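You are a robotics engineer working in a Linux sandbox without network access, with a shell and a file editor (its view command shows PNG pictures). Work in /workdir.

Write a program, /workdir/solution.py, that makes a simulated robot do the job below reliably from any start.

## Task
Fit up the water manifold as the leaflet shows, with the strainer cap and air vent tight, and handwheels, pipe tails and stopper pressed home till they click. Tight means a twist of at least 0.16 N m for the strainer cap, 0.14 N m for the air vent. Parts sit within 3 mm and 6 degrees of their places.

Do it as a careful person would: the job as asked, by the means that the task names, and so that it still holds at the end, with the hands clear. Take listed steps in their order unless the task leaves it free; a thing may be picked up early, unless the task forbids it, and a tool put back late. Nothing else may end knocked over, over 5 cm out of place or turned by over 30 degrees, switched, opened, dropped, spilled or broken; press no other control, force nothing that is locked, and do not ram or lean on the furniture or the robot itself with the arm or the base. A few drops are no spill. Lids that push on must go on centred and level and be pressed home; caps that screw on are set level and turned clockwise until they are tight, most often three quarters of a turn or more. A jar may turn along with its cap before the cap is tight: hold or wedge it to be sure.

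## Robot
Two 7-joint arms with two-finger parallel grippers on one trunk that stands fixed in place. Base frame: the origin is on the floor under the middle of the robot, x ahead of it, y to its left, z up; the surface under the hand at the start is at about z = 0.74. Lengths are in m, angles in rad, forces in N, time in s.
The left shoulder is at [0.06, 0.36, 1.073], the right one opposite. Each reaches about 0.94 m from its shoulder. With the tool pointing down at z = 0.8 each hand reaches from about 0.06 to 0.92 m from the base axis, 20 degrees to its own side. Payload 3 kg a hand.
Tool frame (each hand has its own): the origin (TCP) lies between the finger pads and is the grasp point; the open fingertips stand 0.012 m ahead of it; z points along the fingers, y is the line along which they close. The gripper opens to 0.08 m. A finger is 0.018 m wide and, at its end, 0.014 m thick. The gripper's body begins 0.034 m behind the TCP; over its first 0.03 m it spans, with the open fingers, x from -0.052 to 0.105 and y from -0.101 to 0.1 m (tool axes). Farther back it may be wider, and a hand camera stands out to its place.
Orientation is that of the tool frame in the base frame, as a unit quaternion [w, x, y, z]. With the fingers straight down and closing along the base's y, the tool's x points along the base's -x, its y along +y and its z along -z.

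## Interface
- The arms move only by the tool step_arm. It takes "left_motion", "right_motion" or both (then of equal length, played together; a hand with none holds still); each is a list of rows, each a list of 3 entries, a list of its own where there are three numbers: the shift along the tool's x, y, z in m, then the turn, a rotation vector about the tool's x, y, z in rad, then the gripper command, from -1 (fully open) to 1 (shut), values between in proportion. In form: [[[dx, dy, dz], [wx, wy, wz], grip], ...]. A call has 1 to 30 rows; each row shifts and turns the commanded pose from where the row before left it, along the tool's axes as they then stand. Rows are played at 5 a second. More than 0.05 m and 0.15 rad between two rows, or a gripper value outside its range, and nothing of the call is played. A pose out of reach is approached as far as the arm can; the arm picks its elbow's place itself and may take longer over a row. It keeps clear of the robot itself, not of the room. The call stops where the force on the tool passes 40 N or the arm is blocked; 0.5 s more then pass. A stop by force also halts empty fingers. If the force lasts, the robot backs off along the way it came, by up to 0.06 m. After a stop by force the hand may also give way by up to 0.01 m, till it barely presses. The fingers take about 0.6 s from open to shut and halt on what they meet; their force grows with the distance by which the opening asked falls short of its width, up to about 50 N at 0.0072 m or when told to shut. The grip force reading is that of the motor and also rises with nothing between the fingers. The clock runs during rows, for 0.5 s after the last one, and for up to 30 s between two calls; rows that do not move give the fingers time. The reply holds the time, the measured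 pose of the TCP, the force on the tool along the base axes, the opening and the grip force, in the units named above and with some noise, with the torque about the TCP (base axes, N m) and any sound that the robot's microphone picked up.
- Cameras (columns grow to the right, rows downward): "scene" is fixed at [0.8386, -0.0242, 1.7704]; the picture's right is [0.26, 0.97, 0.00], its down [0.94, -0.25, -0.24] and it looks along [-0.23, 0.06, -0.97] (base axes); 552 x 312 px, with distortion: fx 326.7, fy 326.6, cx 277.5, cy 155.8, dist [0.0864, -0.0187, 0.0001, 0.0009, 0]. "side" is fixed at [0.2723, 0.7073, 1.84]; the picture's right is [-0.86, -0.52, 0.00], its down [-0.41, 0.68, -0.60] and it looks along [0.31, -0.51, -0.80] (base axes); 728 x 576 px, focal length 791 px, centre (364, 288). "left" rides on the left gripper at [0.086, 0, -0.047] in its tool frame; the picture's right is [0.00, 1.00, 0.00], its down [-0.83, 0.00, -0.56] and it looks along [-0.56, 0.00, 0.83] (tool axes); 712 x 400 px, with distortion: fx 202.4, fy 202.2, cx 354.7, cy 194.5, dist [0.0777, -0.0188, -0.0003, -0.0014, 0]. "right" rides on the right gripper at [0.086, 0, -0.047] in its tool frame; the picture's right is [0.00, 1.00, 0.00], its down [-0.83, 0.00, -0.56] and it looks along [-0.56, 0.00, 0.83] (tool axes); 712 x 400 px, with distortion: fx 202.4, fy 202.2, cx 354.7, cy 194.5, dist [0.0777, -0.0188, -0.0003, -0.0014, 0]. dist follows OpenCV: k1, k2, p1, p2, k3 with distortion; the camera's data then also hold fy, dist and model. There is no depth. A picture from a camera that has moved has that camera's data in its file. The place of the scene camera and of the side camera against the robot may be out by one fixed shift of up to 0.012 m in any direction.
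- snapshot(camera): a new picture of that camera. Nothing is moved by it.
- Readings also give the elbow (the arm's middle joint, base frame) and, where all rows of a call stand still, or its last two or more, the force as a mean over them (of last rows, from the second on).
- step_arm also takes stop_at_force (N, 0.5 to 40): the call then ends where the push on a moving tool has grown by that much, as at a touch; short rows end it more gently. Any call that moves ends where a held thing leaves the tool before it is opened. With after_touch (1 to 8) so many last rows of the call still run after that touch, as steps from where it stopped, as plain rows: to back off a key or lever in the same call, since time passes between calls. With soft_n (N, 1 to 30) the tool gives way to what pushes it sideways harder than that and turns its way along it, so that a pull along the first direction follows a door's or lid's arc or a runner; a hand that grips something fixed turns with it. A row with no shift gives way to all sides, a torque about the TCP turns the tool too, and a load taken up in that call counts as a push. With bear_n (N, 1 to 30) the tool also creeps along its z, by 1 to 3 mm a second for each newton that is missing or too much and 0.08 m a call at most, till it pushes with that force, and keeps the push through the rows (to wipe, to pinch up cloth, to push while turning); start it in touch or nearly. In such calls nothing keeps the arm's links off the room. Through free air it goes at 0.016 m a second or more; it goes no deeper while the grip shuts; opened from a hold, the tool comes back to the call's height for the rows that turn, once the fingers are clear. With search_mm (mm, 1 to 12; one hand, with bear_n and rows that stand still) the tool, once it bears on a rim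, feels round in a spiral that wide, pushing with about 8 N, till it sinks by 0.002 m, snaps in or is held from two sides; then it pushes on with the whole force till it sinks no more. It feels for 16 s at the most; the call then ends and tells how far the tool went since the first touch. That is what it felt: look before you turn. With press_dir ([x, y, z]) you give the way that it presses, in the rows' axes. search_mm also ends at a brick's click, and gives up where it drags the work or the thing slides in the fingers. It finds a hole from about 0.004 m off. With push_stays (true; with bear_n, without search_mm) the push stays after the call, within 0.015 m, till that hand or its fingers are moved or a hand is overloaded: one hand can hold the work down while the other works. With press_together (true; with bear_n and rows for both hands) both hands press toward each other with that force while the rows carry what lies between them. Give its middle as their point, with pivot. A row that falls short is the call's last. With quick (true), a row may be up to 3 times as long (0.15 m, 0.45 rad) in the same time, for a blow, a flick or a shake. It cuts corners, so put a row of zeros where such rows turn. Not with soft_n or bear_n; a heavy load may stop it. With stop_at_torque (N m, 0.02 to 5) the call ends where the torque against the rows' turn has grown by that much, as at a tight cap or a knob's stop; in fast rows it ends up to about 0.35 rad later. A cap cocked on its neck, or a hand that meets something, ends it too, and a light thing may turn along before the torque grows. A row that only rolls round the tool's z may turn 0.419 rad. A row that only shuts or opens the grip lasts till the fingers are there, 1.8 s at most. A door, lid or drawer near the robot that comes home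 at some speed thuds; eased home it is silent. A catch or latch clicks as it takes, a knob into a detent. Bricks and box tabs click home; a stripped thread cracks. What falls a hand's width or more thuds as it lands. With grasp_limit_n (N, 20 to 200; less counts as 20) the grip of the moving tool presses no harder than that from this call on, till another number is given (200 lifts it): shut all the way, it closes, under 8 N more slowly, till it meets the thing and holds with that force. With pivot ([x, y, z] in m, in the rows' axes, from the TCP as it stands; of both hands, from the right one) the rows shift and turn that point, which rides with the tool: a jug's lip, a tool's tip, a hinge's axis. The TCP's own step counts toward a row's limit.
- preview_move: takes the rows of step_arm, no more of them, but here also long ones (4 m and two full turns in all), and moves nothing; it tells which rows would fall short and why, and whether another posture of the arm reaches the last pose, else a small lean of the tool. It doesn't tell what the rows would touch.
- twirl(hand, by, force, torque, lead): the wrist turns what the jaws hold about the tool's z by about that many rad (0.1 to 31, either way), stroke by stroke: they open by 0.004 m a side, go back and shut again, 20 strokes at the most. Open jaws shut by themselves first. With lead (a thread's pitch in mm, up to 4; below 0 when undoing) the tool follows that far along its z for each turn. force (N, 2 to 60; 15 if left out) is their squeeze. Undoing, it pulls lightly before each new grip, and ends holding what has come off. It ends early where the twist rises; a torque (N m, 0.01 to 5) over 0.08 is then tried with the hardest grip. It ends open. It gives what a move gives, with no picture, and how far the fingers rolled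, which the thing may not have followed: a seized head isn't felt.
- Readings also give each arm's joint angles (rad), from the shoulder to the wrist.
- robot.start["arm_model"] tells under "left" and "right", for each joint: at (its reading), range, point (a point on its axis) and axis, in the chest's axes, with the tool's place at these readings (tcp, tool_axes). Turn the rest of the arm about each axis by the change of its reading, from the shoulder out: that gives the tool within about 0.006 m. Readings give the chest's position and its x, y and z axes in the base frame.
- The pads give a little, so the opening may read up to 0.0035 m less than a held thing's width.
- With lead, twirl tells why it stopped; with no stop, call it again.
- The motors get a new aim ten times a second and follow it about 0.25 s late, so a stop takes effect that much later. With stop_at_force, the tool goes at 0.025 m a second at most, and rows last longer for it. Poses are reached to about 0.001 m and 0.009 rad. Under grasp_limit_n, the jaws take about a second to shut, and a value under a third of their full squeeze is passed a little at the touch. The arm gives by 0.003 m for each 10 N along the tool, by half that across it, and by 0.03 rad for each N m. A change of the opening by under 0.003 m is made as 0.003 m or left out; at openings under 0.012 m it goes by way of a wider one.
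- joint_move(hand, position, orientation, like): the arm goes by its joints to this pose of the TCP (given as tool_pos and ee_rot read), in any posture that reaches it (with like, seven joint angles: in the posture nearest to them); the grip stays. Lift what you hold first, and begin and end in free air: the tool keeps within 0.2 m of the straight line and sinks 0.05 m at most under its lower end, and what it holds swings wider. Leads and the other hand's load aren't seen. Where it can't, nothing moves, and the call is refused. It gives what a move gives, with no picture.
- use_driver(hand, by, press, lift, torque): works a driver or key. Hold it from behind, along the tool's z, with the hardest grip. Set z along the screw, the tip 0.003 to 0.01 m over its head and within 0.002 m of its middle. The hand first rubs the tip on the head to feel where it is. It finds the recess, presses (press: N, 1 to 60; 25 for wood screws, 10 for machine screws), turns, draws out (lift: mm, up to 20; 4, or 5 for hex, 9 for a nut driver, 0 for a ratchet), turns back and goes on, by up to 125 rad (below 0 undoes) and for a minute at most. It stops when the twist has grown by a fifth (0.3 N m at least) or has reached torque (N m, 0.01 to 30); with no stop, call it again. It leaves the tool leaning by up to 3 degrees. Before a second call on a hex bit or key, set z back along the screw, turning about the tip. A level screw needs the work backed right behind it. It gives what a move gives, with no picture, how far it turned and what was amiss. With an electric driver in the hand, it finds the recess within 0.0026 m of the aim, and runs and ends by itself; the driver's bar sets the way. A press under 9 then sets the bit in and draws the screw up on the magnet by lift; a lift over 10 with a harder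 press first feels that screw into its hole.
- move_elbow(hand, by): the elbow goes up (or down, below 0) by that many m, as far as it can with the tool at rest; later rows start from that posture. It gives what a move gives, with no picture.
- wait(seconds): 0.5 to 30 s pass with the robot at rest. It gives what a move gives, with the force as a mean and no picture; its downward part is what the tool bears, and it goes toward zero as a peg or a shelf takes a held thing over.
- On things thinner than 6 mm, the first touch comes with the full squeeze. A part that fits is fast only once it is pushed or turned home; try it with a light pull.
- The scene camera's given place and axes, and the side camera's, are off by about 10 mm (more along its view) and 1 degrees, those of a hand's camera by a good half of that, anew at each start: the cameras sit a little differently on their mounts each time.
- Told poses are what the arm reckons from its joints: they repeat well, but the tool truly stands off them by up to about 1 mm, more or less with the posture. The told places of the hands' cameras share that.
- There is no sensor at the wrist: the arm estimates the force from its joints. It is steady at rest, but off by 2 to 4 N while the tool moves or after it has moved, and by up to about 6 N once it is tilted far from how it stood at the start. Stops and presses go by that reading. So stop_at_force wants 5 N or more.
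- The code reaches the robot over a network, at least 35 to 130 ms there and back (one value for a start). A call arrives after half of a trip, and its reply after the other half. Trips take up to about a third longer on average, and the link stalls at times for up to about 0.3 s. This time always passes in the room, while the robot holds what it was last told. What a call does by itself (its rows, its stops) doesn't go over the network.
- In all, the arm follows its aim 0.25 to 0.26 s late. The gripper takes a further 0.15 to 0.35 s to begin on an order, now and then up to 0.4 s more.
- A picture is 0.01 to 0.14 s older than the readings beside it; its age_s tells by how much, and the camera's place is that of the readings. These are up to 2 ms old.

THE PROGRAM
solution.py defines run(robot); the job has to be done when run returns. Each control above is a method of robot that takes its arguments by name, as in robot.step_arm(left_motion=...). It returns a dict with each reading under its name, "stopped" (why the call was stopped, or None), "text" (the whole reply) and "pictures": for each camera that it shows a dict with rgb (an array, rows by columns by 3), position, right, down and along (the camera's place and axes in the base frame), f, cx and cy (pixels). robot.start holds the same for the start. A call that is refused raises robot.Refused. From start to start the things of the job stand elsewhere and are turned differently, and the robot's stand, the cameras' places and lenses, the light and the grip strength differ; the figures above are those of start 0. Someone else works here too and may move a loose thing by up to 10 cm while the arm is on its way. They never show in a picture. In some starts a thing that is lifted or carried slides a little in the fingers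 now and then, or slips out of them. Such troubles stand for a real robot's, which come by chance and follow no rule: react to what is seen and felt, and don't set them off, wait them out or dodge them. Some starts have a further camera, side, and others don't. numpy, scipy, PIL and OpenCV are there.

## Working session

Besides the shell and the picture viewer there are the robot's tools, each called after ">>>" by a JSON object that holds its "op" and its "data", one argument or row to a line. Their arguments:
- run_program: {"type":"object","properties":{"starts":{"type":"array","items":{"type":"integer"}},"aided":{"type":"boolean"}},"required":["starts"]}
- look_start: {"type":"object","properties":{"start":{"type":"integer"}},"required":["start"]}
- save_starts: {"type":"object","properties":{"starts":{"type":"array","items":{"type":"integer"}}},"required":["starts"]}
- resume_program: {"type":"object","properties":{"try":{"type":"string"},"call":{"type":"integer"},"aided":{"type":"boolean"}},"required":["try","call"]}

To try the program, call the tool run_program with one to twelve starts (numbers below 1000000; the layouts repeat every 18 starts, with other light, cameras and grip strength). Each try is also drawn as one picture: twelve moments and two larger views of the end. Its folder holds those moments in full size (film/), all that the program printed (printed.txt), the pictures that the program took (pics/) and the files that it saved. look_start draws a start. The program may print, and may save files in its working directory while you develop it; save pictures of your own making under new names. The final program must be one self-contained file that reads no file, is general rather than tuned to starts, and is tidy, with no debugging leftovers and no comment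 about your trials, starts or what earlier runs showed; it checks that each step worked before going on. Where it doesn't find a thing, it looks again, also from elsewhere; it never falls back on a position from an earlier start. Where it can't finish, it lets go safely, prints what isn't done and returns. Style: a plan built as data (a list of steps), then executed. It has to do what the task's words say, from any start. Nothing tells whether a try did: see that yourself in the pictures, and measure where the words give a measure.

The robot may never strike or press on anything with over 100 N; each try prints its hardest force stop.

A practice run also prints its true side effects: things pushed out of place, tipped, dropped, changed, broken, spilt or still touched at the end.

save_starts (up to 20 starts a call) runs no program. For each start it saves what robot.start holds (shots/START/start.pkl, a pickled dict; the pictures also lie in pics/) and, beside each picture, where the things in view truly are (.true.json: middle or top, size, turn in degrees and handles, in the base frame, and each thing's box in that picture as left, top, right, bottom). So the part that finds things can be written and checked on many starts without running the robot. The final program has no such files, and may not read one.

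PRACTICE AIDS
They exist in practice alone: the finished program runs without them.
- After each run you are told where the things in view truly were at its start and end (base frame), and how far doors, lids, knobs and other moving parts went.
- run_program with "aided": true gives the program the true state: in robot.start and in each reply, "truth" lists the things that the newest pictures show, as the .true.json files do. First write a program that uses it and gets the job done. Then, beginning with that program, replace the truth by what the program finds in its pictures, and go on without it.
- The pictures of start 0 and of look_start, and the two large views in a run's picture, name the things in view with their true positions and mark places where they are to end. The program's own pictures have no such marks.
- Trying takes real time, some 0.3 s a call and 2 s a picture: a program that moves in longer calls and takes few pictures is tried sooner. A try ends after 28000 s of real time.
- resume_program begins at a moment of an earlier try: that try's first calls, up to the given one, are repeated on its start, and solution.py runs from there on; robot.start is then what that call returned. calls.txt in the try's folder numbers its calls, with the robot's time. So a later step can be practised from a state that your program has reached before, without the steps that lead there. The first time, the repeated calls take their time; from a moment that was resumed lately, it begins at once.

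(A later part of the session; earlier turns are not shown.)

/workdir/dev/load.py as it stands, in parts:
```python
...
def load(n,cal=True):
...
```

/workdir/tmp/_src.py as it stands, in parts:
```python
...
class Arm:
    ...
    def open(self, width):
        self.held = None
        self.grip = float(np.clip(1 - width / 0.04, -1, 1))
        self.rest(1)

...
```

```bash
cd /workdir; sed -n 440,480p src/g_job.py; sed -n 668,742p src/g_job.py; cat src/f_arm.py
```

```text
        self.scene.move_manifold(seen)
        return False

    # ---- handling

    def take(self, grip, part):
        arm = grip.arm
        self.travel(arm, grip.tool.shifted(HOVER / 2 * UP))
        arm.open(grip.opening)
        stopped = arm.line(grip.tool, stop_at_force=9)
        if stopped and np.linalg.norm(arm.pose.place - grip.tool.place) > 2.5 * MM:
            raise Trouble(f"the fingers met something on the way down to the {part.name}")
        if not arm.shut(grip.width):
            raise Trouble(f"the fingers shut at {arm.opening / MM:.0f} mm on the {part.name}")
        hold = arm.pose.inverse() @ part.pose
        if abs(hold.axis[1]) < 0.9:
            point = hold @ (UP * hold.inverse().place[2])
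            axes = turn(np.cross(hold.axis, unit(hold.axis * [1, 0, 1]))) @ hold.axes
            hold = Pose(point * [1, 0, 1] - axes[:, 2] * hold.inverse().place[2], axes)
        part.unsure |= part.shape is TAIL and lying(part.pose)
        arm.held, arm.hold, arm.width, part.pose = part, hold, grip.width, None
        self.rig.clicked = False

    def drag(self, part):
        """Works a lying part out of a tight spot with the fingertips, and looks where it has gone."""
        grip, stroke, by = self.planner.drag(part)
        arm = grip.arm
        self.alone(arm)
        self.travel(arm, grip.tool.shifted(HOVER / 2 * UP))
        arm.open(0)
        arm.line(grip.tool, stop_at_force=6)
        arm.rest(4, bear_n=6, press_dir=arm.downward)
        arm.shift(stroke, stride=0.002, bear_n=6, press_dir=arm.downward)
        arm.shift(5 * MM * UP, stride=0.001)
        arm.shift(HOVER * UP)
        arm.open(0.08)
        part.pose = part.pose.shifted(by)
        self.confirm(arm, part)

    def put_down(self, arm, next_arm):
        """Sets the held part on a free spot."""
            rise = rise_in_seat(part, self.planner.seat(step), step.home, views)
            if rise is not None and abs(rise) < 0.7 * SEATED:
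                break
        part.pose = None if rise is None else self.planner.seat(step).shifted(rise * UP)
        return rise

    def fit(self, step):
        part = self.parts[step.part]
        if step.means == "screw":
            self.draw_near(step)
        grip = self.insert(self.fetch(step), step) if part.pose else self.regrip(step)
        arm = grip.arm
        if step.means == "press":
            self.press_home(arm, step)
        elif step.means == "screw":
            self.screw_tight(arm, step)
        arm.open(grip.opening)
        part.pose = self.planner.seat(step)
        arm.shift(0.05 * UP)
        arm.open(0.08)
        rise = self.see_in_seat(arm, step)
        if rise is None or rise > SEATED:
            raise Trouble(f"the {part.name} is not seen at its place")
        part.pose, part.fitted = self.planner.seat(step), True

    def work_through(self, steps):
        """Does these steps, the easy ones first; after a setback it reads the table afresh and tries again."""
        setbacks, upset = 0, False
        while steps := [step for step in steps if not self.parts[step.part].fitted]:
            try:
                if upset:
                    self.let_go()
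                    self.survey()
                    upset = False
                self.fit(next((step for step in steps if self.planner.within_grasp(self.parts[step.part])), steps[setbacks % len(steps)]))
            except Trouble as trouble:
                setbacks, upset = setbacks + 1, True
                if setbacks > SETBACKS:
                    raise
                print(f"Setback: {trouble}; trying again.")

    def let_go(self):
        """Puts down what the hands hold, and lifts them clear."""
        for arm in self.arms:
            if arm.held:
                try:
                    arm.shift(0.03 * UP)
                    self.alone(arm)
                    self.put_down(arm, arm)
                except Trouble:
                    if arm.held:
                        arm.shift(UP * (TABLE - arm.pose.place[2]), stop_at_force=6)
            if arm.pose.place[2] < 0.9:
                arm.open(arm.opening + 0.008)
                arm.shift(0.05 * UP)

    def stand_back(self):
        self.let_go()
        for arm in self.arms:
            self.park(arm)


def run(robot):
    fitter, plan = Fitter(robot), leaflet_plan()
    try:
        try:
            fitter.start()
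            for steps in plan:
                fitter.work_through(steps)
        finally:
            fitter.stand_back()
    except Trouble as trouble:
        print(f"Stopping: {trouble}.")
    missing = [part.name for part in fitter.scene.parts if not part.fitted]
    print("Not fitted: " + ", ".join(missing) + "." if missing else "The manifold is fitted up.")


# ---------------------------------------------------------------- the arms

UPPER_ARM, FOREARM, FOREARM_KINK, WRIST_OFFSET, HAND_LENGTH = 0.3266, 0.3928, 0.2117, 0.088, 0.207
FULL_STRETCH = 0.716
ROLL_RANGE = (-3.35, 1.8)
HAND = [((-0.021, -0.103, -0.105), (0.021, 0.103, -0.034)), ((-0.054, -0.02, -0.085), (0, 0.02, -0.042)),
        ((0, -0.018, -0.1), (0.112, 0.018, -0.044)), ((-0.047, -0.047, -0.3), (0.047, 0.047, -0.1)),
        ((-0.08, -0.08, -0.155), (0, 0.08, -0.105))]


def hand_boxes(opening):
    return np.array(finger_boxes(opening) + HAND)


def box_points(boxes, spacing=1.0):
    return np.vstack([grid(*(np.linspace(a, b, 2 + int((b - a) / spacing)) for a, b in zip(*box))).reshape(-1, 3) for box in boxes])


def gap(boxes, points):
    """The least distance from the points to the boxes; below zero if one lies inside."""
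    near = points[np.all((points > boxes[:, 0].min(0) - 0.03) & (points < boxes[:, 1].max(0) + 0.03), axis=1)]
    return np.maximum(boxes[:, :1] - near, near - boxes[:, 1:]).max(2).min(initial=0.03)


def angle_between(first, second):
    return float(np.linalg.norm(turn_vector(first.axes.T @ second.axes)))


def straight(start, end, stride=0.03):
    """Poses, a row apart, on the straight line to a pose that is turned little from the start."""
    spin = turn_vector(start.axes.T @ end.axes)
    count = 1 + int(max(np.linalg.norm(end.place - start.place) / stride, np.linalg.norm(spin) / 0.145))
    return [Pose(start.place + share * (end.place - start.place), start.axes @ turn(share * spin)) for share in np.arange(1, count + 1) / count]


def joined(poses):
    """The poses after the first, with further ones wherever two lie more than a row apart."""
    return [pose for start, end in zip(poses, poses[1:]) for pose in straight(start, end, 0.048)]


def too_straight(line, bend):
    """Whether the wrist is so straight that it might flip over; only a stretched arm may come close to that."""
    return bend < np.interp(np.linalg.norm(line), (0.68, 0.705), (0.4, 0.2))


class Arm:
    """One arm. Tool poses are kept in the frame of its own camera's reports."""

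    def __init__(self, rig, hand):
        self.rig, self.hand, self.side = rig, hand, SIDE[hand]
        start = rig.reply
        self.shoulder = np.array(start["chest position"]) + start["arm_model"][hand]["point"][0]
        self.first_posture = list(self.reading("joint angles"))
        self.camera = Camera()
        self.offset = np.zeros(3)
        self.grip = 1 - self.opening / 0.04
        self.held = self.hold = self.width = None

    def reading(self, name):
        return self.rig.reply[f"{self.hand}_{name}"]

    @property
    def opening(self):
        return min(0.08, max(0.0, float(self.reading("opening"))))

    @property
    def pose(self):
        w, x, y, z = self.reading("ee_rot")
        return Pose(np.array(self.reading("tool_pos")) + self.offset, Rotation.from_quat([x, y, z, w]).as_matrix())

    @property
    def downward(self):
        """Straight down, in the tool's axes."""
        return (-UP @ self.pose.axes).tolist()

    def posture(self, place, way):
        """With the elbow up and the fingers along way: shoulder to wrist, the wrist's bend, and the tool's x at no roll."""
        hub = place - HAND_LENGTH * way
        forearm = unit(hub - self.shoulder)
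        for _ in range(4):
            back = unit(way * (forearm @ way) - forearm)
            line = hub + WRIST_OFFSET * back - self.shoulder
            stretch = math.sqrt(line @ line)
            dip = math.acos(min(1, (stretch ** 2 + FOREARM ** 2 - UPPER_ARM ** 2) / (2 * stretch * FOREARM))) + FOREARM_KINK
            forearm = math.cos(dip) * line / stretch - math.sin(dip) * unit(UP - line * line[2] / stretch ** 2)
        return line, math.acos(np.clip(forearm @ way, -1, 1)), back

    def roll(self, pose, back=None, near=sum(ROLL_RANGE) / 2):
        back = self.posture(pose.place, pose.axis)[2] if back is None else back
        angle = self.side * math.atan2(back @ pose.axes[:, 1], back @ pose.axes[:, 0])
        return (angle - near + math.pi) % (2 * math.pi) - math.pi + near

    def strain(self, pose):
        """0 for a pose that the arm takes with ease, more near its limits, infinite beyond them."""
        line, bend, back = self.posture(pose.place, pose.axis)
        stretch, roll = np.linalg.norm(line), self.roll(pose, back)
        spare = min(roll - ROLL_RANGE[0], ROLL_RANGE[1] - roll)
        if not 0.3 < stretch < FULL_STRETCH or spare < 0 or bend > 2.5 or too_straight(line, bend):
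            return math.inf
        return (max(0, stretch - 0.675) / 0.025) ** 2 + max(0, 0.5 - spare) + 5 * max(0, 0.6 - bend)

    def wrist_clears(self, pose, obstacles):
        over = obstacles - (self.shoulder + self.posture(pose.place, pose.axis)[0])
        return not np.any((over[:, 2] > -0.075) & (np.hypot(over[:, 0], over[:, 1]) < 0.14))

    def eased(self, pose):
        """The nearest pose at which the wrist is not straight and the arm not overstretched."""
        while too_straight(*self.posture(pose.place, pose.axis)[:2]) and pose.axis[2] > -0.999:
            pose = Pose(pose.place, turn(0.02 * unit(np.cross(UP, pose.axis))) @ pose.axes)
        line = self.posture(pose.place, pose.axis)[0]
        return pose.shifted(-unit(line) * max(0.0, np.linalg.norm(line) - FULL_STRETCH))

    def path(self, start, end, stride=0.04):
        """Poses from start to end, a row apart, along which the last joint turns evenly and stays in its range."""
        rolls = self.roll(start, near=self.reading("joint angles")[6]), self.roll(end)
        swing = np.cross(start.axis, end.axis)
        swing = unit(swing) * math.atan2(np.linalg.norm(swing), start.axis @ end.axis)
        count = 1 + int(max(np.linalg.norm(end.place - start.place) / stride, abs(rolls[1] - rolls[0]) / 0.11, np.linalg.norm(swing) / 0.11))
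        poses = []
        for share in np.arange(1, count) / count:
            pose = self.eased(Pose(start.place + share * (end.place - start.place), turn(share * swing) @ start.axes))
            back = self.posture(pose.place, pose.axis)[2]
            poses.append(Pose(pose.place, frame(pose.axis, turn(-self.side * pose.axis * np.interp(share, (0, 1), rolls)) @ back)))
        return joined([start] + poses + [end])

    def mend_posture(self):
        """Raises the elbow; if the wrist has flipped over, it goes by the joints to an upright pose high above the table."""
        angles = self.reading("joint angles")
        if abs(angles[4]) < 2.3 and angles[5] > 0:
            self.rig.call("move_elbow", hand=self.hand, by=0.3)
            return
        for _ in range(12):
            if self.pose.place[2] < 0.94:
                self.shift(0.04 * UP)
        above = self.eased(Pose(self.pose.place * [1, 1, 0] + 1.1 * UP, tool_axes(0))).place
        self.rig.call("joint_move", hand=self.hand, position=above.tolist(), orientation=[0, 0, 1, 0], like=self.first_posture)

    def step(self, rows, **options):
        reply = self.rig.call("step_arm", **{f"{self.hand}_motion": [[list(map(float, shift)), list(map(float, spin)), self.grip]
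                                                                     for shift, spin in rows]}, **options)
        self.check_grip()
        return reply

    def check_grip(self):
        if self.held and self.opening < self.width - 8 * MM:
            part, self.held = self.held, None
            part.pose = None
            raise Trouble(f"the {part.name} is no longer between the fingers")

    def play(self, poses, **options):
        """Goes through the poses; tells why it stopped short, or None."""
        rows = [((b.place - a.place) @ a.axes, turn_vector(a.axes.T @ b.axes)) for a, b in zip([self.pose] + poses, poses)]
        rows.append((np.zeros(3), np.zeros(3)))
        for first in range(0, len(rows), 30):
            stopped = self.step(rows[first:first + 30], **options)["stopped"]
            if stopped:
                return stopped
        return None

    def line(self, end, stride=0.03, **options):
        return self.play(straight(self.pose, end, stride), **options)

    def shift(self, by, **options):
        return self.line(self.pose.shifted(by), **options)

    def rest(self, rows=2, **options):
        return self.step([(np.zeros(3), np.zeros(3))] * rows, **options)

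    def open(self, width):
        self.held = None
        self.grip = float(np.clip(1 - width / 0.04, -1, 1))
        self.rest(1)

    def shut(self, width):
        """Shuts the fingers; tells whether they met something of about this width."""
        self.grip = 1.0
        self.rest(1)
        return -4.5 * MM < self.opening - width < 2.5 * MM

    def twirl(self, by, torque):
        """Screws what is between the fingers in by this angle, and ends open; tells why it stopped short, or None."""
        stopped = self.rig.call("twirl", hand=self.hand, by=by, force=20, torque=torque, lead=1.5)["stopped"]
        self.grip = 1 - self.opening / 0.04
        return stopped

    def look(self):
        view = View(self.rig.robot.snapshot(camera=self.hand)["pictures"][self.hand], self.camera, self.opening)
        self.offset = view.tool_place - self.reading("tool_pos")
        return view


class Rig:
    """The robot, its latest readings, and whether something has clicked home and not popped out since."""

    def __init__(self, robot):
        self.robot, self.reply, self.clicked = robot, robot.start, False

    def call(self, control, **arguments):
        try:
            self.reply = getattr(self.robot, control)(**arguments)
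        except self.robot.Refused as refusal:
            raise Trouble(f"{control} was refused: {refusal}") from None
        heard = " ".join(line for line in self.reply["text"].splitlines() if line.startswith("heard"))
        for sound in re.findall("snap|click|pop", heard):
            self.clicked = sound != "pop"
        return self.reply
```

```bash
cd /workdir; ls runs/033_start107/pics | sed -n '1,3p'; ls runs/033_start107/pics | grep -E "^(34[0-9]|0?7[0-9])_.*png" | head -20; grep -n "" runs/033_start107/joints.txt | sed -n '341,344p;387,390p;432,435p' | cut -c1-220; cat dev/load.py | head -40
```

```text
000_left.json
000_left.png
000_right.json
070_left.png
073_left.png
075_left.png
079_left.png
341_left.png
349_left.png
341:446 right 0.838 0.899 -0.056 1.346 0.056 0.901 1.121 0.9 1.15 0
342:448 right 0.834 0.958 -0.052 1.325 0.056 0.864 1.112 0.87 1.14 0
343:449 right 0.834 0.956 -0.052 1.325 0.056 0.864 1.112 0.87 1.14 0
344:450 right 0.833 1.016 -0.051 1.3 0.058 0.831 1.119 0.83 1.15 0
387:502 right 0.297 0.937 0.394 1.227 -0.337 1.051 -1.52 1.02 -1.69 1
388:503 right 0.297 0.937 0.394 1.227 -0.337 1.051 -1.52 1.02 -1.69 1
389:504 right 0.304 0.937 0.387 1.23 -0.346 1.042 -1.51 1.01 -1.67 1
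390:505 right 0.307 0.932 0.384 1.239 -0.351 1.037 -1.501 1.01 -1.66 0
432:555 left 0.995 0.967 -0.309 1.408 0.349 0.82 0.925 0.79 1.11 0
433:556 left 0.995 0.967 -0.309 1.408 0.349 0.82 0.925 0.79 1.11 0
434:557 left 1.004 0.909 -0.319 1.429 0.335 0.857 0.932 0.83 1.11 0
435:558 left 0.908 0.538 -0.414 1.918 0.307 0.756 0.667 0.73 0.86 0
import glob,pickle,os,sys,types,time
import numpy as np
np.set_printoptions(precision=3,suppress=True,linewidth=200)
def source(): return ''.join(open(f).read() for f in sorted(glob.glob('/workdir/src/*.py')))
S=types.ModuleType('S'); sys.modules['S']=S
open('/workdir/tmp/_src.py','w').write(source())
exec(compile(source(),'/workdir/tmp/_src.py','exec'),S.__dict__)
def folder(n): return glob.glob(f'/workdir/runs/00[78]_start{n}')[0]
def load(n,cal=True):
    cams={h:S.Camera() for h in S.HANDS}; d=folder(n)
    if cal:
        c=pickle.load(open(d+'/cal.pkl','rb'))
        for h in cams: cams[h].__dict__.update(c[h])
    vs=[]
    for f in sorted(glob.glob(d+'/v*.pkl')):
        h='left' if '_left' in os.path.basename(f) else 'right'
        v=S.View(pickle.load(open(f,'rb')),cams[h],0.08); v.name=os.path.basename(f)[1:-4]; v.hand=h; vs.append(v)
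    if cal: S.balance([v for v in vs if 'sur' in v.name],cams.values())
    T=[]
    for t in pickle.load(open(d+'/truth.pkl','rb')):
        if not any(u['name']==t['name'] and np.linalg.norm(np.subtract(u['centre'],t['centre']))<0.012 for u in T): T.append(t)
    return cams,vs,T
import cv2
PAL=np.array([(120,170,220),(150,160,80),(255,255,255),(0,0,0),(130,130,130),(0,0,0),(0,0,0),(0,120,170),(90,0,90),(255,0,0),(0,220,0),(0,255,255),(0,0,255),(0,0,0),(0,0,0)],np.float32)
def classpic(v): return (np.einsum('chw,ck->hwk',v.shades/255.,PAL)*(0.6+0.4*v.free[...,None])+(1-v.free[...,None])*np.array([90,0,90])).astype(np.uint8)
def sheet(ims,cols,path='/workdir/tmp/a.png',scale=1):
    H=max(a.shape[0] for a in ims);W=max(a.shape[1] for a in ims)
    ims=[np.pad(a,((0,H-a.shape[0]),(0,W-a.shape[1]),(0,0))) for a in ims]
    while len(ims)%cols: ims.append(np.zeros_like(ims[0]))
    a=np.vstack([np.hstack(ims[i:i+cols]) for i in range(0,len(ims),cols)])
    cv2.imwrite(path,a if scale==1 else cv2.resize(a,None,fx=scale,fy=scale,interpolation=cv2.INTER_AREA))
def kind(p): return 'handwheel' if 'wheel' in p.name else 'pipe tail' if 'tail' in p.name else 'blanking stopper' if 'stopper' in p.name else p.name
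def nearest_truth(p,T):
    c=p.middle(); t=min([t for t in T if t['name']==kind(p)],key=lambda t:np.linalg.norm(c-t['centre'])); return t,(c-t['centre'])*1e3,np.degrees(np.arccos(p.pose.axis[2]))
def overlay(v,pr,k=6,half=48,centre=None,reach=2):
    uv=v.project(pr.points); c=np.round(uv.mean(0) if centre is None else v.project(centre)).astype(int)
    im=cv2.getRectSubPix(v.rgb[...,::-1].copy(),(2*half+1,2*half+1),tuple(map(float,c))); im=cv2.resize(im,None,fx=k,fy=k,interpolation=cv2.INTER_CUBIC)
    for u in uv: cv2.circle(im,tuple(np.round(((u-c+half+0.5)*k-0.5)).astype(int).tolist()),1,(255,0,255),-1)
    return im
```

View /workdir/runs/033_start107/pics/341_left.png

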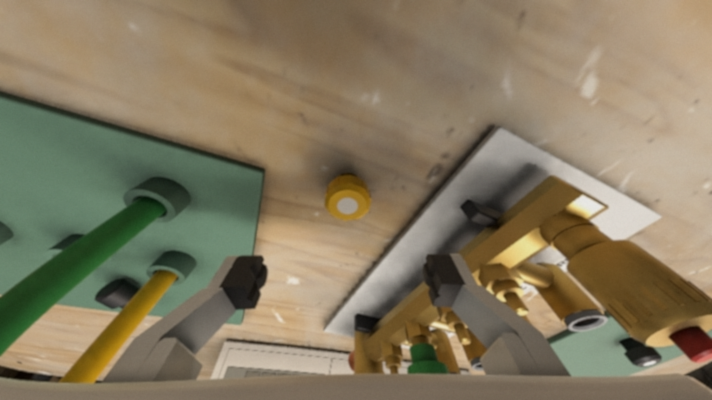

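```bash
cd /workdir; python - <<'E'
import pickle,cv2,numpy as np
a=[pickle.load(open(f'runs/033_start107/w{n:03d}.pkl','rb')) for n in (73,103)]
a=[x if 'rgb' in x else x for x in a]
print(type(a[0]), list(a[0])[:12] if isinstance(a[0],dict) else len(a[0]))
ims=[(x['rgb'] if isinstance(x,dict) else [y for y in x if isinstance(y,dict)][0]['rgb'])[...,::-1] for x in a]
cv2.imwrite('tmp/a.png',np.vstack(ims))
E
grep -n "" runs/033_start107/joints.txt | awk -F'[: ]' '$2>=341&&$2<=344 || $2>=387&&$2<=390 || $2>=432&&$2<=434'
```

```text
<class 'dict'> ['pic', 'hand', 'opening', 'cam', 'truth', 'call', 'reading', 'held', 'manifold', 'parts']
267:341 left -2.756 -1.491 2.492 0.752 0.949 0.375 -3.402 0.24 -2.9 40
268:342 left -2.761 -1.497 2.489 0.738 0.946 0.38 -3.393 0.25 -2.91 40
269:343 left -2.787 -1.559 2.478 0.661 0.932 0.386 -3.356 0.26 -2.91 40
270:344 left -2.782 -1.552 2.482 0.675 0.937 0.379 -3.367 0.25 -2.91 40
298:387 left -0.148 1.443 0.464 0.749 -0.913 0.377 -2.632 0.25 -2.91 40
299:388 left -0.145 1.442 0.457 0.747 -0.915 0.379 -2.616 0.25 -2.89 40
300:389 left -0.117 1.534 0.471 0.632 -0.885 0.382 -2.681 0.27 -2.92 40
301:390 left -0.12 1.529 0.469 0.639 -0.888 0.379 -2.676 0.26 -2.92 40
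328:432 left 0.04 1.379 0.056 0.805 -0.286 0.269 -2.859 0.26 -2.9 40
329:433 left 0.04 1.375 0.056 0.808 -0.286 0.267 -2.859 0.26 -2.9 40
330:434 left 0.04 1.491 0.068 0.677 -0.283 0.286 -2.88 0.26 -2.92 40Traceback (most recent call last):
  File "<stdin>", line 5, in <module>
KeyError: 'rgb'
```

View /workdir/tmp/a.png

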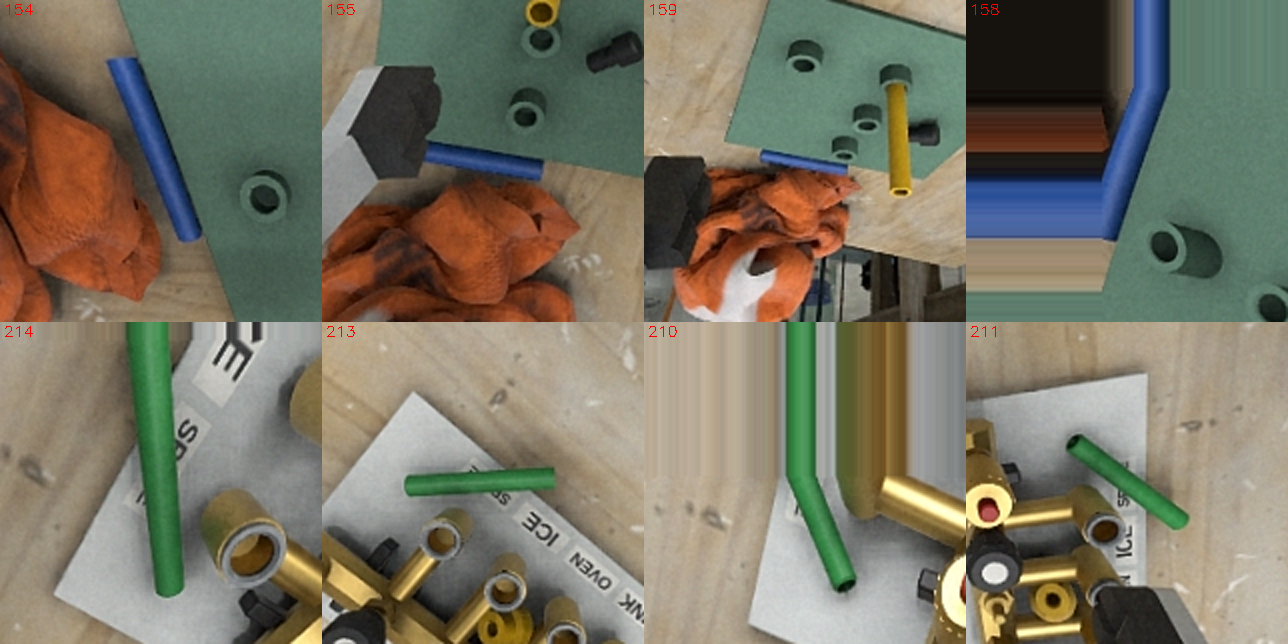

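```bash
cd /workdir; python - <<'E'
import pickle,cv2,numpy as np
a=[pickle.load(open(f'runs/033_start107/w{n:03d}.pkl','rb')) for n in (73,103)]
cv2.imwrite('tmp/a.png',np.vstack([x['pic']['rgb'][...,::-1] for x in a]))
E
sed -n 290,365p src/g_job.py; grep -n "joints" dev/hooks.py
```

```text
            if cost < math.inf and all(gap(hand_boxes(0.06), each.inverse() @ obstacles) > 0.02 and self.headroom(each, 0.06) > 0.03
                                       for _, tool in tools for each in (tool, tool.shifted(-HOVER * tool.axis))):
                return tools[0][1], take, width
        raise Trouble(f"there is no way to pass the {part.name} to the other hand")

    def route(self, arm, end, obstacles):
        """Poses that lead up, across as low as is clear, and down to the end."""
        start, boxes = arm.pose, hand_boxes(arm.opening)
        if arm.held:
            load = arm.hold @ arm.held.shape.skin
            boxes = np.vstack([boxes, [[load.min(0), load.max(0) + SLIDE * UP]]])
        corners = box_points(boxes)
        for height in np.arange(min(max(start.place[2], end.place[2]), 0.95), 1.2, 0.015):
            rising, sinking = ([arm.eased(each) for each in straight(pose, pose.shifted(UP * max(0.0, height - pose.place[2])))]
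                               for pose in (start, end))
            first, last = rising[-1], sinking[-1]
            across = arm.path(first, last)
            if all(gap(boxes, pose.inverse() @ obstacles) > 0.014 and (pose @ corners)[:, 2].min() > BOARD_TOP + 0.014
                   and arm.wrist_clears(pose, obstacles) for pose in [first] + across + arm.path(first, last, 0.015)):
                return joined([start] + rising + across + sinking[-2::-1] + [end])
        raise Trouble(f"the {arm.hand} hand has no clear way to its next pose")


# ---------------------------------------------------------------- doing the job

class Fitter:
    def __init__(self, robot):
        self.rig = Rig(robot)
        self.arms = [Arm(self.rig, hand) for hand in HANDS]
        self.scene = Scene(make_parts())
        self.planner = Planner(self.scene, self.arms)
        self.parts = {part.name: part for part in self.scene.parts}
        self.drawn = np.zeros(3)

    def other(self, arm):
        return self.arms[arm is self.arms[0]]

    # ---- moving

    @staticmethod
    def station(arm, x, y, z, yaw, pitch):
        return Pose(np.array([x, arm.side * y, z]), tool_axes(arm.side * yaw, pitch))

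    def travel(self, arm, end):
        """Takes the tool to a pose in free air, over whatever is in between."""
        end, known = arm.eased(end), self.scene.leaflet is not None
        for _ in range(4):
            stopped = arm.play(self.planner.route(arm, end, self.scene.obstacles(arm.held)) if known else arm.path(arm.pose, end))
            if np.linalg.norm(arm.pose.place - end.place) < 6 * MM and angle_between(arm.pose, end) < 0.03:
                return
            if stopped and ("force" in stopped or "outside" in stopped):
                break
            arm.mend_posture()
        raise Trouble(f"the {arm.hand} hand did not get to its pose ({stopped})")

    def park(self, arm):
        home = self.station(arm, *PARK)
        if np.linalg.norm(arm.pose.place - home.place) > 0.02:
            self.travel(arm, home)
            arm.mend_posture()

    def alone(self, arm):
        self.park(self.other(arm))

    # ---- looking

    def tour(self, stations):
        views = []
        for arm in self.arms:
            self.alone(arm)
            arm.open(0.08)
            for station in stations:
                self.travel(arm, self.station(arm, *station))
                views.append(arm.look())
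        return views

16:    with open('joints.txt', 'a') as jf: print(_G['calls'], h, *q, round(arm.posture(arm.pose.place, arm.pose.axis)[1], 2), round(arm.roll(arm.pose, near=q[6]), 2), round(tilt_of(-arm.pose.axis)), file=jf)
18:    t = [l[:150] for l in r['text'].split('\n') if not l.startswith(('left_', 'right_', 'chest', 'time', 'stops so far')) and 'joints allow' not in l]Traceback (most recent call last):
  File "<stdin>", line 3, in <module>
KeyError: 'rgb'
```

View /workdir/tmp/a.png

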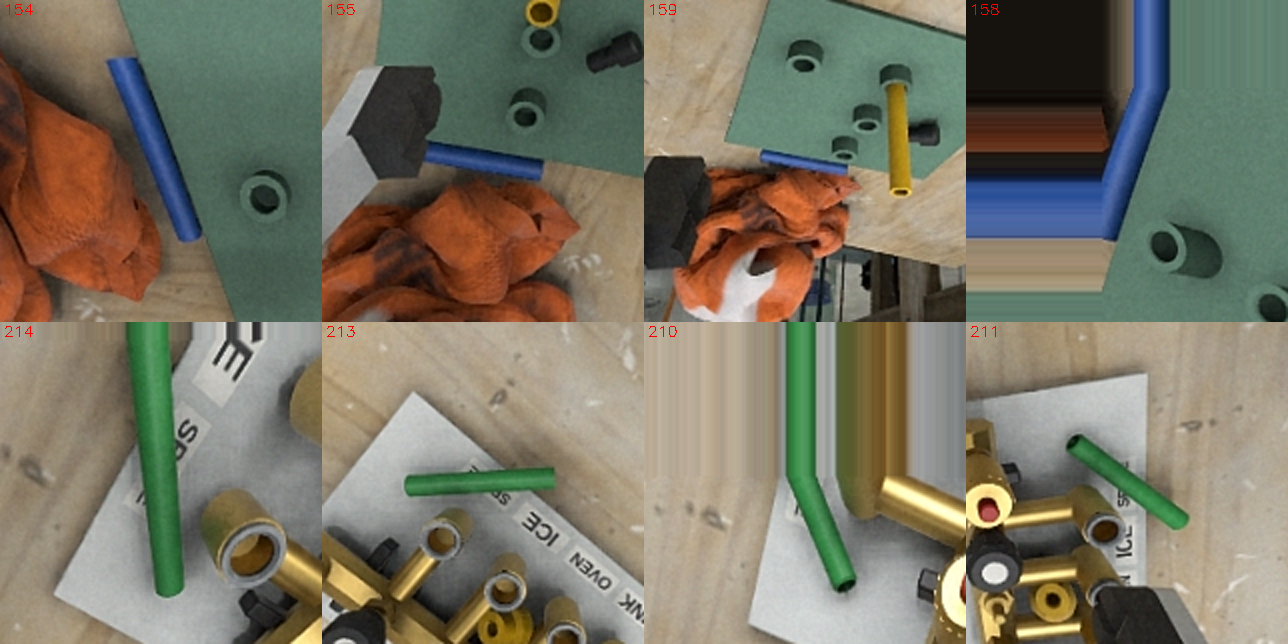

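```bash
cd /workdir; cat dev/hooks.py | cut -c1-240; python - <<'E'
import pickle
x=pickle.load(open('runs/033_start107/w073.pkl','rb'))
print({k:(v if not hasattr(v,'shape') else v.shape) for k,v in x['pic'].items() if k not in('model',)}, x['call'])
E
```

```text
# ======== development hooks (not part of the final program)
import pickle as _pk, time as _time, traceback as _tb
np.set_printoptions(precision=2, suppress=True, linewidth=220)
_G = dict(n=0, calls=0, depth=0, truth=None, fitter=None)
def _log(*a): print(f"[{_G['calls']}|{_G['fitter'].rig.reply['time'] if _G['fitter'] else 0:.0f}]" + ' ' * _G['depth'], *a)
def _ps(p): return 'None' if p is None else f"{p.place*1e3} z{p.axis}"
def _tool(p): return f"{np.round(p.place*1e3,1)} yaw {math.degrees(math.atan2(-p.axes[1,0],-p.axes[0,0])):.0f} tilt {math.degrees(math.acos(np.clip(-p.axes[2,2],-1,1))):.1f}"
_call = Rig.call
def _c(self, control, **k):
    _G['calls'] += 1
    r = _call(self, control, **k)
    h = k.get('hand') or ('left' if 'left_motion' in k else 'right')
    q = r[h + '_joint angles']; arm = _G['fitter'].arms[h == 'right']
    with open('joints.txt', 'a') as jf: print(_G['calls'], h, *q, round(arm.posture(arm.pose.place, arm.pose.axis)[1], 2), round(arm.roll(arm.pose, near=q[6]), 2), round(tilt_of(-arm.pose.axis)), file=jf)
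    opts = {a: b for a, b in k.items() if 'motion' not in a and a not in ('hand', 'press_dir')}
    t = [l[:150] for l in r['text'].split('\n') if not l.startswith(('left_', 'right_', 'chest', 'time', 'stops so far')) and 'joints allow' not in l]
    t = [l.split(':')[0] + ' FORCE' if 'force on the tool changed by as much' in l else l for l in t]
    if (opts or t) and not (control == 'move_elbow'):
        _log('  .', control, h, opts, np.array(r[h + '_tool_pos']) * 1e3, 'F', r[h + '_contact_force'], 'o', r[h + '_opening'], t)
    return r
Rig.call = _c
class _Spy:
    def __init__(s, robot): s.robot = robot; s.start = robot.start; s.Refused = robot.Refused
    def __getattr__(s, n): return getattr(s.robot, n)
    def snapshot(s, **k):
        r = s.robot.snapshot(**k); _G['calls'] += 1; _G['truth'] = r.get('truth'); _G['pic'] = r['pictures'][k['camera']]
        return r
_look = Arm.look
def _l(self):
    v = _look(self); v.reading = self.pose.shifted(-self.offset); v.n = _G['n']; _G['n'] += 1
    p = dict(_G['pic']); p['jpg'] = cv2.imencode('.png', p.pop('rgb'))[1]
    sc = _G['fitter'].scene
    _pk.dump(dict(pic=p, hand=self.hand, opening=v.opening, cam=dict(self.camera.__dict__), truth=_G['truth'], call=_G['calls'], reading=(v.reading.place, v.reading.axes),
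                  held=self.held and (self.held.name, self.hold.place, self.hold.axes), manifold=sc.manifold and (sc.manifold.place, sc.manifold.axes),
                  parts={q.name: (q.pose.place, q.pose.axes) for q in sc.parts if q.pose}), open(f'w{v.n:03d}.pkl', 'wb'))
    return v
Arm.look = _l
def _true(part, c):
    kind = 'handwheel' if 'wheel' in part.name else 'pipe tail' if 'tail' in part.name else 'blanking stopper' if 'stopper' in part.name else part.name
    T = [t for t in _G['truth'] or [] if t['name'] == kind]
    if not T: return ''
    t = min(T, key=lambda t: np.linalg.norm(c - t['centre'])); return f"| vs truth {(c - t['centre']) * 1e3} tilt {t['tilt']}"
def _wrap(cls, name, before=None, after=None):
    f = getattr(cls, name)
    if isinstance(cls.__dict__[name], staticmethod): f = (lambda h: lambda self, *a, **k: h(*a, **k))(f)
    def g(self, *a, **k):
        if before: _log(name, before(self, *a, **k))
        _G['depth'] += 1
        try: r = f(self, *a, **k)
        finally: _G['depth'] -= 1
        if after: _log(name, '->', after(r, self, *a, **k))
        return r
    setattr(cls, name, g)
_wrap(Fitter, 'fit', lambda s, st: '==================== ' + st.part)
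_wrap(Fitter, 'survey', lambda s, *a: '', lambda r, s, *a: f"manifold {_ps(s.scene.manifold)} " + '; '.join(f"{p.name} {None if p.pose is None else np.round(p.middle()*1e3).tolist()}" for p in s.scene.loose()))
_wrap(Fitter, 'confirm', None, lambda r, s, arm, p: f"w{_G['n']-1} {r} {_ps(p.pose)} {_true(p, p.middle()) if p.pose else ''}")
_wrap(Fitter, 'take', lambda s, g, p: f"{g.arm.hand} {p.name} {_tool(g.tool)} cost {g.cost:.1f} w {g.width*1e3:.0f}/{g.opening*1e3:.0f}")
_wrap(Fitter, 'put_down', lambda s, arm, nxt: f"{arm.hand} for {nxt.hand}", lambda r, s, arm, nxt: _tool(arm.pose))
_wrap(Fitter, 'hand_over', lambda s, g: g.hand)
_wrap(Planner, 'handing', None, lambda r, s, *a: f"{_tool(r[0])} take {_tool(r[1])}")
_wrap(Fitter, 'check_hold', None, lambda r, s, arm, v: f"w{v.n} {'SLID' if r else 'ok'} hold {_ps(arm.hold)} {_true(arm.held, arm.held.middle(Pose(v.tool_place, v.tool_axes) @ arm.hold))}")
_wrap(Fitter, 'measure_manifold', None, lambda r, s, arm, v: f"w{v.n} {'' if r else 'REFOUND'} {fit_score([v], manifold_probes, (m := s.scene.manifold)):.2f} {m.place[:2]*1e3} yaw {math.degrees(math.atan2(m.axes[1,0], m.axes[0,0])):.2f} off
_wrap(Fitter, 'depth', None, lambda r, s, arm, st: f"{r*1e3:.1f} lateral {((arm.pose @ arm.hold).place - s.scene.manifold @ st.mouth)[:2]*1e3} {_tool(arm.pose)}")
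_wrap(Fitter, 'see_in_seat', None, lambda r, s, arm, st: f"w{_G['n']-1} " + ('NOT SEEN' if r is None else f"rise {r*1e3:.1f} {_true(s.parts[st.part], s.parts[st.part].middle())}"))
_wrap(Fitter, 'regrip', lambda s, st: '')
_init = Fitter.__init__
def _i(self, robot): _init(self, robot); _G['fitter'] = self
Fitter.__init__ = _i
_run = run
def run(robot):
    import sys, io
    out = sys.stdout
    class Tee:
        def write(s, t): f.write(t); f.flush()
        def flush(s): pass
    f = open('log.txt', 'w'); sys.stdout = Tee()
    try: _run(_Spy(robot))
    except Exception: print(_tb.format_exc())
    finally: sys.stdout = out; f.close()
    print('\n'.join([l.rstrip()[:160] for l in open('log.txt') if not l.startswith('[')][-8:]))
{'position': (3,), 'right': (3,), 'down': (3,), 'along': (3,), 'f': 202.4, 'cx': 354.7, 'cy': 194.5, 'fy': 202.2, 'dist': (5,), 'age_s': 0.082, 'jpg': (305246,)} 340
```

```bash
cd /workdir; python - <<'E'
import pickle,cv2,numpy as np
a=[pickle.load(open(f'runs/033_start107/w{n:03d}.pkl','rb')) for n in (73,103)]
cv2.imwrite('tmp/b107.png',np.vstack([cv2.imdecode(x['pic']['jpg'],1)[...,::-1] for x in a]))
E
awk '$1>=334&&$1<=344 || $1>=380&&$1<=390 || $1>=425&&$1<=434' runs/033_start107/joints.txt
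echo; for f in runs/028_*/joints.txt runs/033_*/joints.txt; do awk -v f=$f '($7>0.8||$7<-0.8){n++} END{printf "%s %d/%d; ", substr(f,15,4), n, NR}' $f; done; grep -c "met something" runs/0{2,3}*/log.txt | grep -v ":0"
```

```text
334 left -1.778 -0.784 2.283 1.777 0.728 0.916 0.508 0.75 0.95 1
335 left -1.778 -0.782 2.283 1.778 0.728 0.916 0.506 0.75 0.94 1
337 left -1.778 -0.782 2.283 1.78 0.728 0.915 0.506 0.75 0.95 1
338 left -2.461 -1.117 2.398 1.264 0.918 0.572 -2.745 0.41 -2.18 28
339 left -2.728 -1.407 2.492 0.84 0.956 0.396 -3.431 0.26 -2.91 40
341 left -2.756 -1.491 2.492 0.752 0.949 0.375 -3.402 0.24 -2.9 40
342 left -2.761 -1.497 2.489 0.738 0.946 0.38 -3.393 0.25 -2.91 40
343 left -2.787 -1.559 2.478 0.661 0.932 0.386 -3.356 0.26 -2.91 40
344 left -2.782 -1.552 2.482 0.675 0.937 0.379 -3.367 0.25 -2.91 40
381 right 0.63 -0.62 -0.902 2.498 -0.531 1.126 0.08 1.0 -0.34 0
382 right -0.024 -0.398 -0.305 2.524 -0.14 1.007 -0.234 1.0 -0.34 0
383 left -0.913 -0.445 0.545 2.522 0.265 1.021 -0.553 0.99 -0.34 0
384 left -0.19 1.285 0.482 0.908 -0.929 0.412 -2.594 0.28 -2.91 39
385 left -0.173 1.347 0.456 0.859 -0.939 0.368 -2.581 0.24 -2.89 40
387 left -0.148 1.443 0.464 0.749 -0.913 0.377 -2.632 0.25 -2.91 40
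388 left -0.145 1.442 0.457 0.747 -0.915 0.379 -2.616 0.25 -2.89 40
389 left -0.117 1.534 0.471 0.632 -0.885 0.382 -2.681 0.27 -2.92 40
390 left -0.12 1.529 0.469 0.639 -0.888 0.379 -2.676 0.26 -2.92 40
426 right 0.354 -0.482 -0.661 2.515 -0.339 1.044 -0.073 0.99 -0.34 0
427 right 0.265 -0.454 -0.578 2.519 -0.286 1.03 -0.113 0.99 -0.34 0
428 left -0.066 -0.387 -0.264 2.52 -0.117 1.005 -0.25 1.0 -0.35 0
429 left 0.031 1.213 0.065 0.956 -0.279 0.304 -2.871 0.29 -2.93 39
430 left 0.033 1.274 0.054 0.92 -0.286 0.258 -2.857 0.24 -2.9 40
432 left 0.04 1.379 0.056 0.805 -0.286 0.269 -2.859 0.26 -2.9 40
433 left 0.04 1.375 0.056 0.808 -0.286 0.267 -2.859 0.26 -2.9 40
434 left 0.04 1.491 0.068 0.677 -0.283 0.286 -2.88 0.26 -2.92 40

100/ 12/274; 101/ 22/319; 102/ 68/355; 91/j 29/281; 92/j 38/269; 93/j 36/385; 94/j 26/364; 95/j 30/256; 96/j 43/347; 97/j 18/313; 98/j 15/277; 99/j 23/279; 103/ 30/263; 104/ 41/329; 105/ 14/281; 106/ 36/410; 107/ 82/461; 108/ 77/268; 109/ 30/286; 110/ 36/314; 111/ 34/276; 112/ 10/271; 113/ 11/254; 114/ 51/288; runs/024_start86/log.txt:1
runs/024_start89/log.txt:1
runs/033_start107/log.txt:2
```

View /workdir/tmp/b107.png

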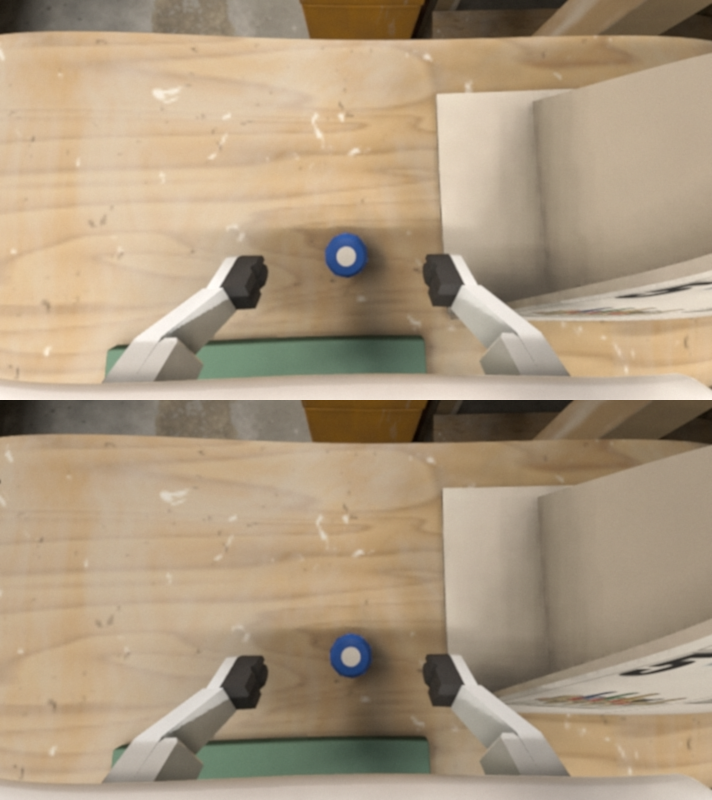

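```bash
cd /workdir; grep -n -i "leaflet" src/*.py | cut -c1-200; ls runs/033_start107 | grep -v pkl; cat runs/033_start107/printed.txt | tail -20 | cut -c1-200
```

```text
src/d_things.py:47:LEAFLET = np.array([(-96.5, 210, 1), (-96.5, -210, 1), (96.5, -210, 265), (96.5, 210, 265)]) * MM
src/d_things.py:286:def find_leaflet(views):
src/d_things.py:287:    """The leaflet leans back from a foot that faces the robot, with bare table before it and beside it."""
src/d_things.py:290:    inside = (points[:, 0] > LEAFLET[0, 0]) & (abs(points[:, 1]) < LEAFLET[0, 1])
src/d_things.py:293:    return Pose(*refine(views, lambda eye: outline_probes(LEAFLET, "white", eye), pose.place, pose.axes, freedom((10, 10, 0), (0, 0, 3))))
src/e_scene.py:28:        self.manifold = self.leaflet = None
src/e_scene.py:36:        self.boards, self.leaflet = find_boards(views), find_leaflet(views)
src/e_scene.py:64:        sheet = grid(np.linspace(0, 1, 24), np.linspace(0, 1, 30)).reshape(-1, 2) @ (LEAFLET[[3, 1]] - LEAFLET[0]) + LEAFLET[0]
src/e_scene.py:65:        clouds = [self.manifold @ MANIFOLD_SKIN, self.leaflet @ sheet, self.cloth - dent * UP] + [cup + CUP.skin for cup in self.cups]
src/e_scene.py:145:        area = area & (self.table > taken) & ~within(self.leaflet, -LEAFLET[0, 0], LEAFLET[0, 1], FLOOR_PLAN)
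src/g_job.py:20:def leaflet_plan():
src/g_job.py:21:    """The leaflet's pictures in their order; within a picture the order of the steps is free."""
src/g_job.py:335:        end, known = arm.eased(end), self.scene.leaflet is not None
src/g_job.py:731:    fitter, plan = Fitter(robot), leaflet_plan()
calls.txt
film
film.png
joints.txt
log.txt
pics
printed.txt
solution.py
Setback: the yellow handwheel is no longer between the fingers; trying again.
Setback: the fingers met something on the way down to the blue handwheel; trying again.
Setback: the fingers met something on the way down to the blue handwheel; trying again.
The manifold is fitted up.
```

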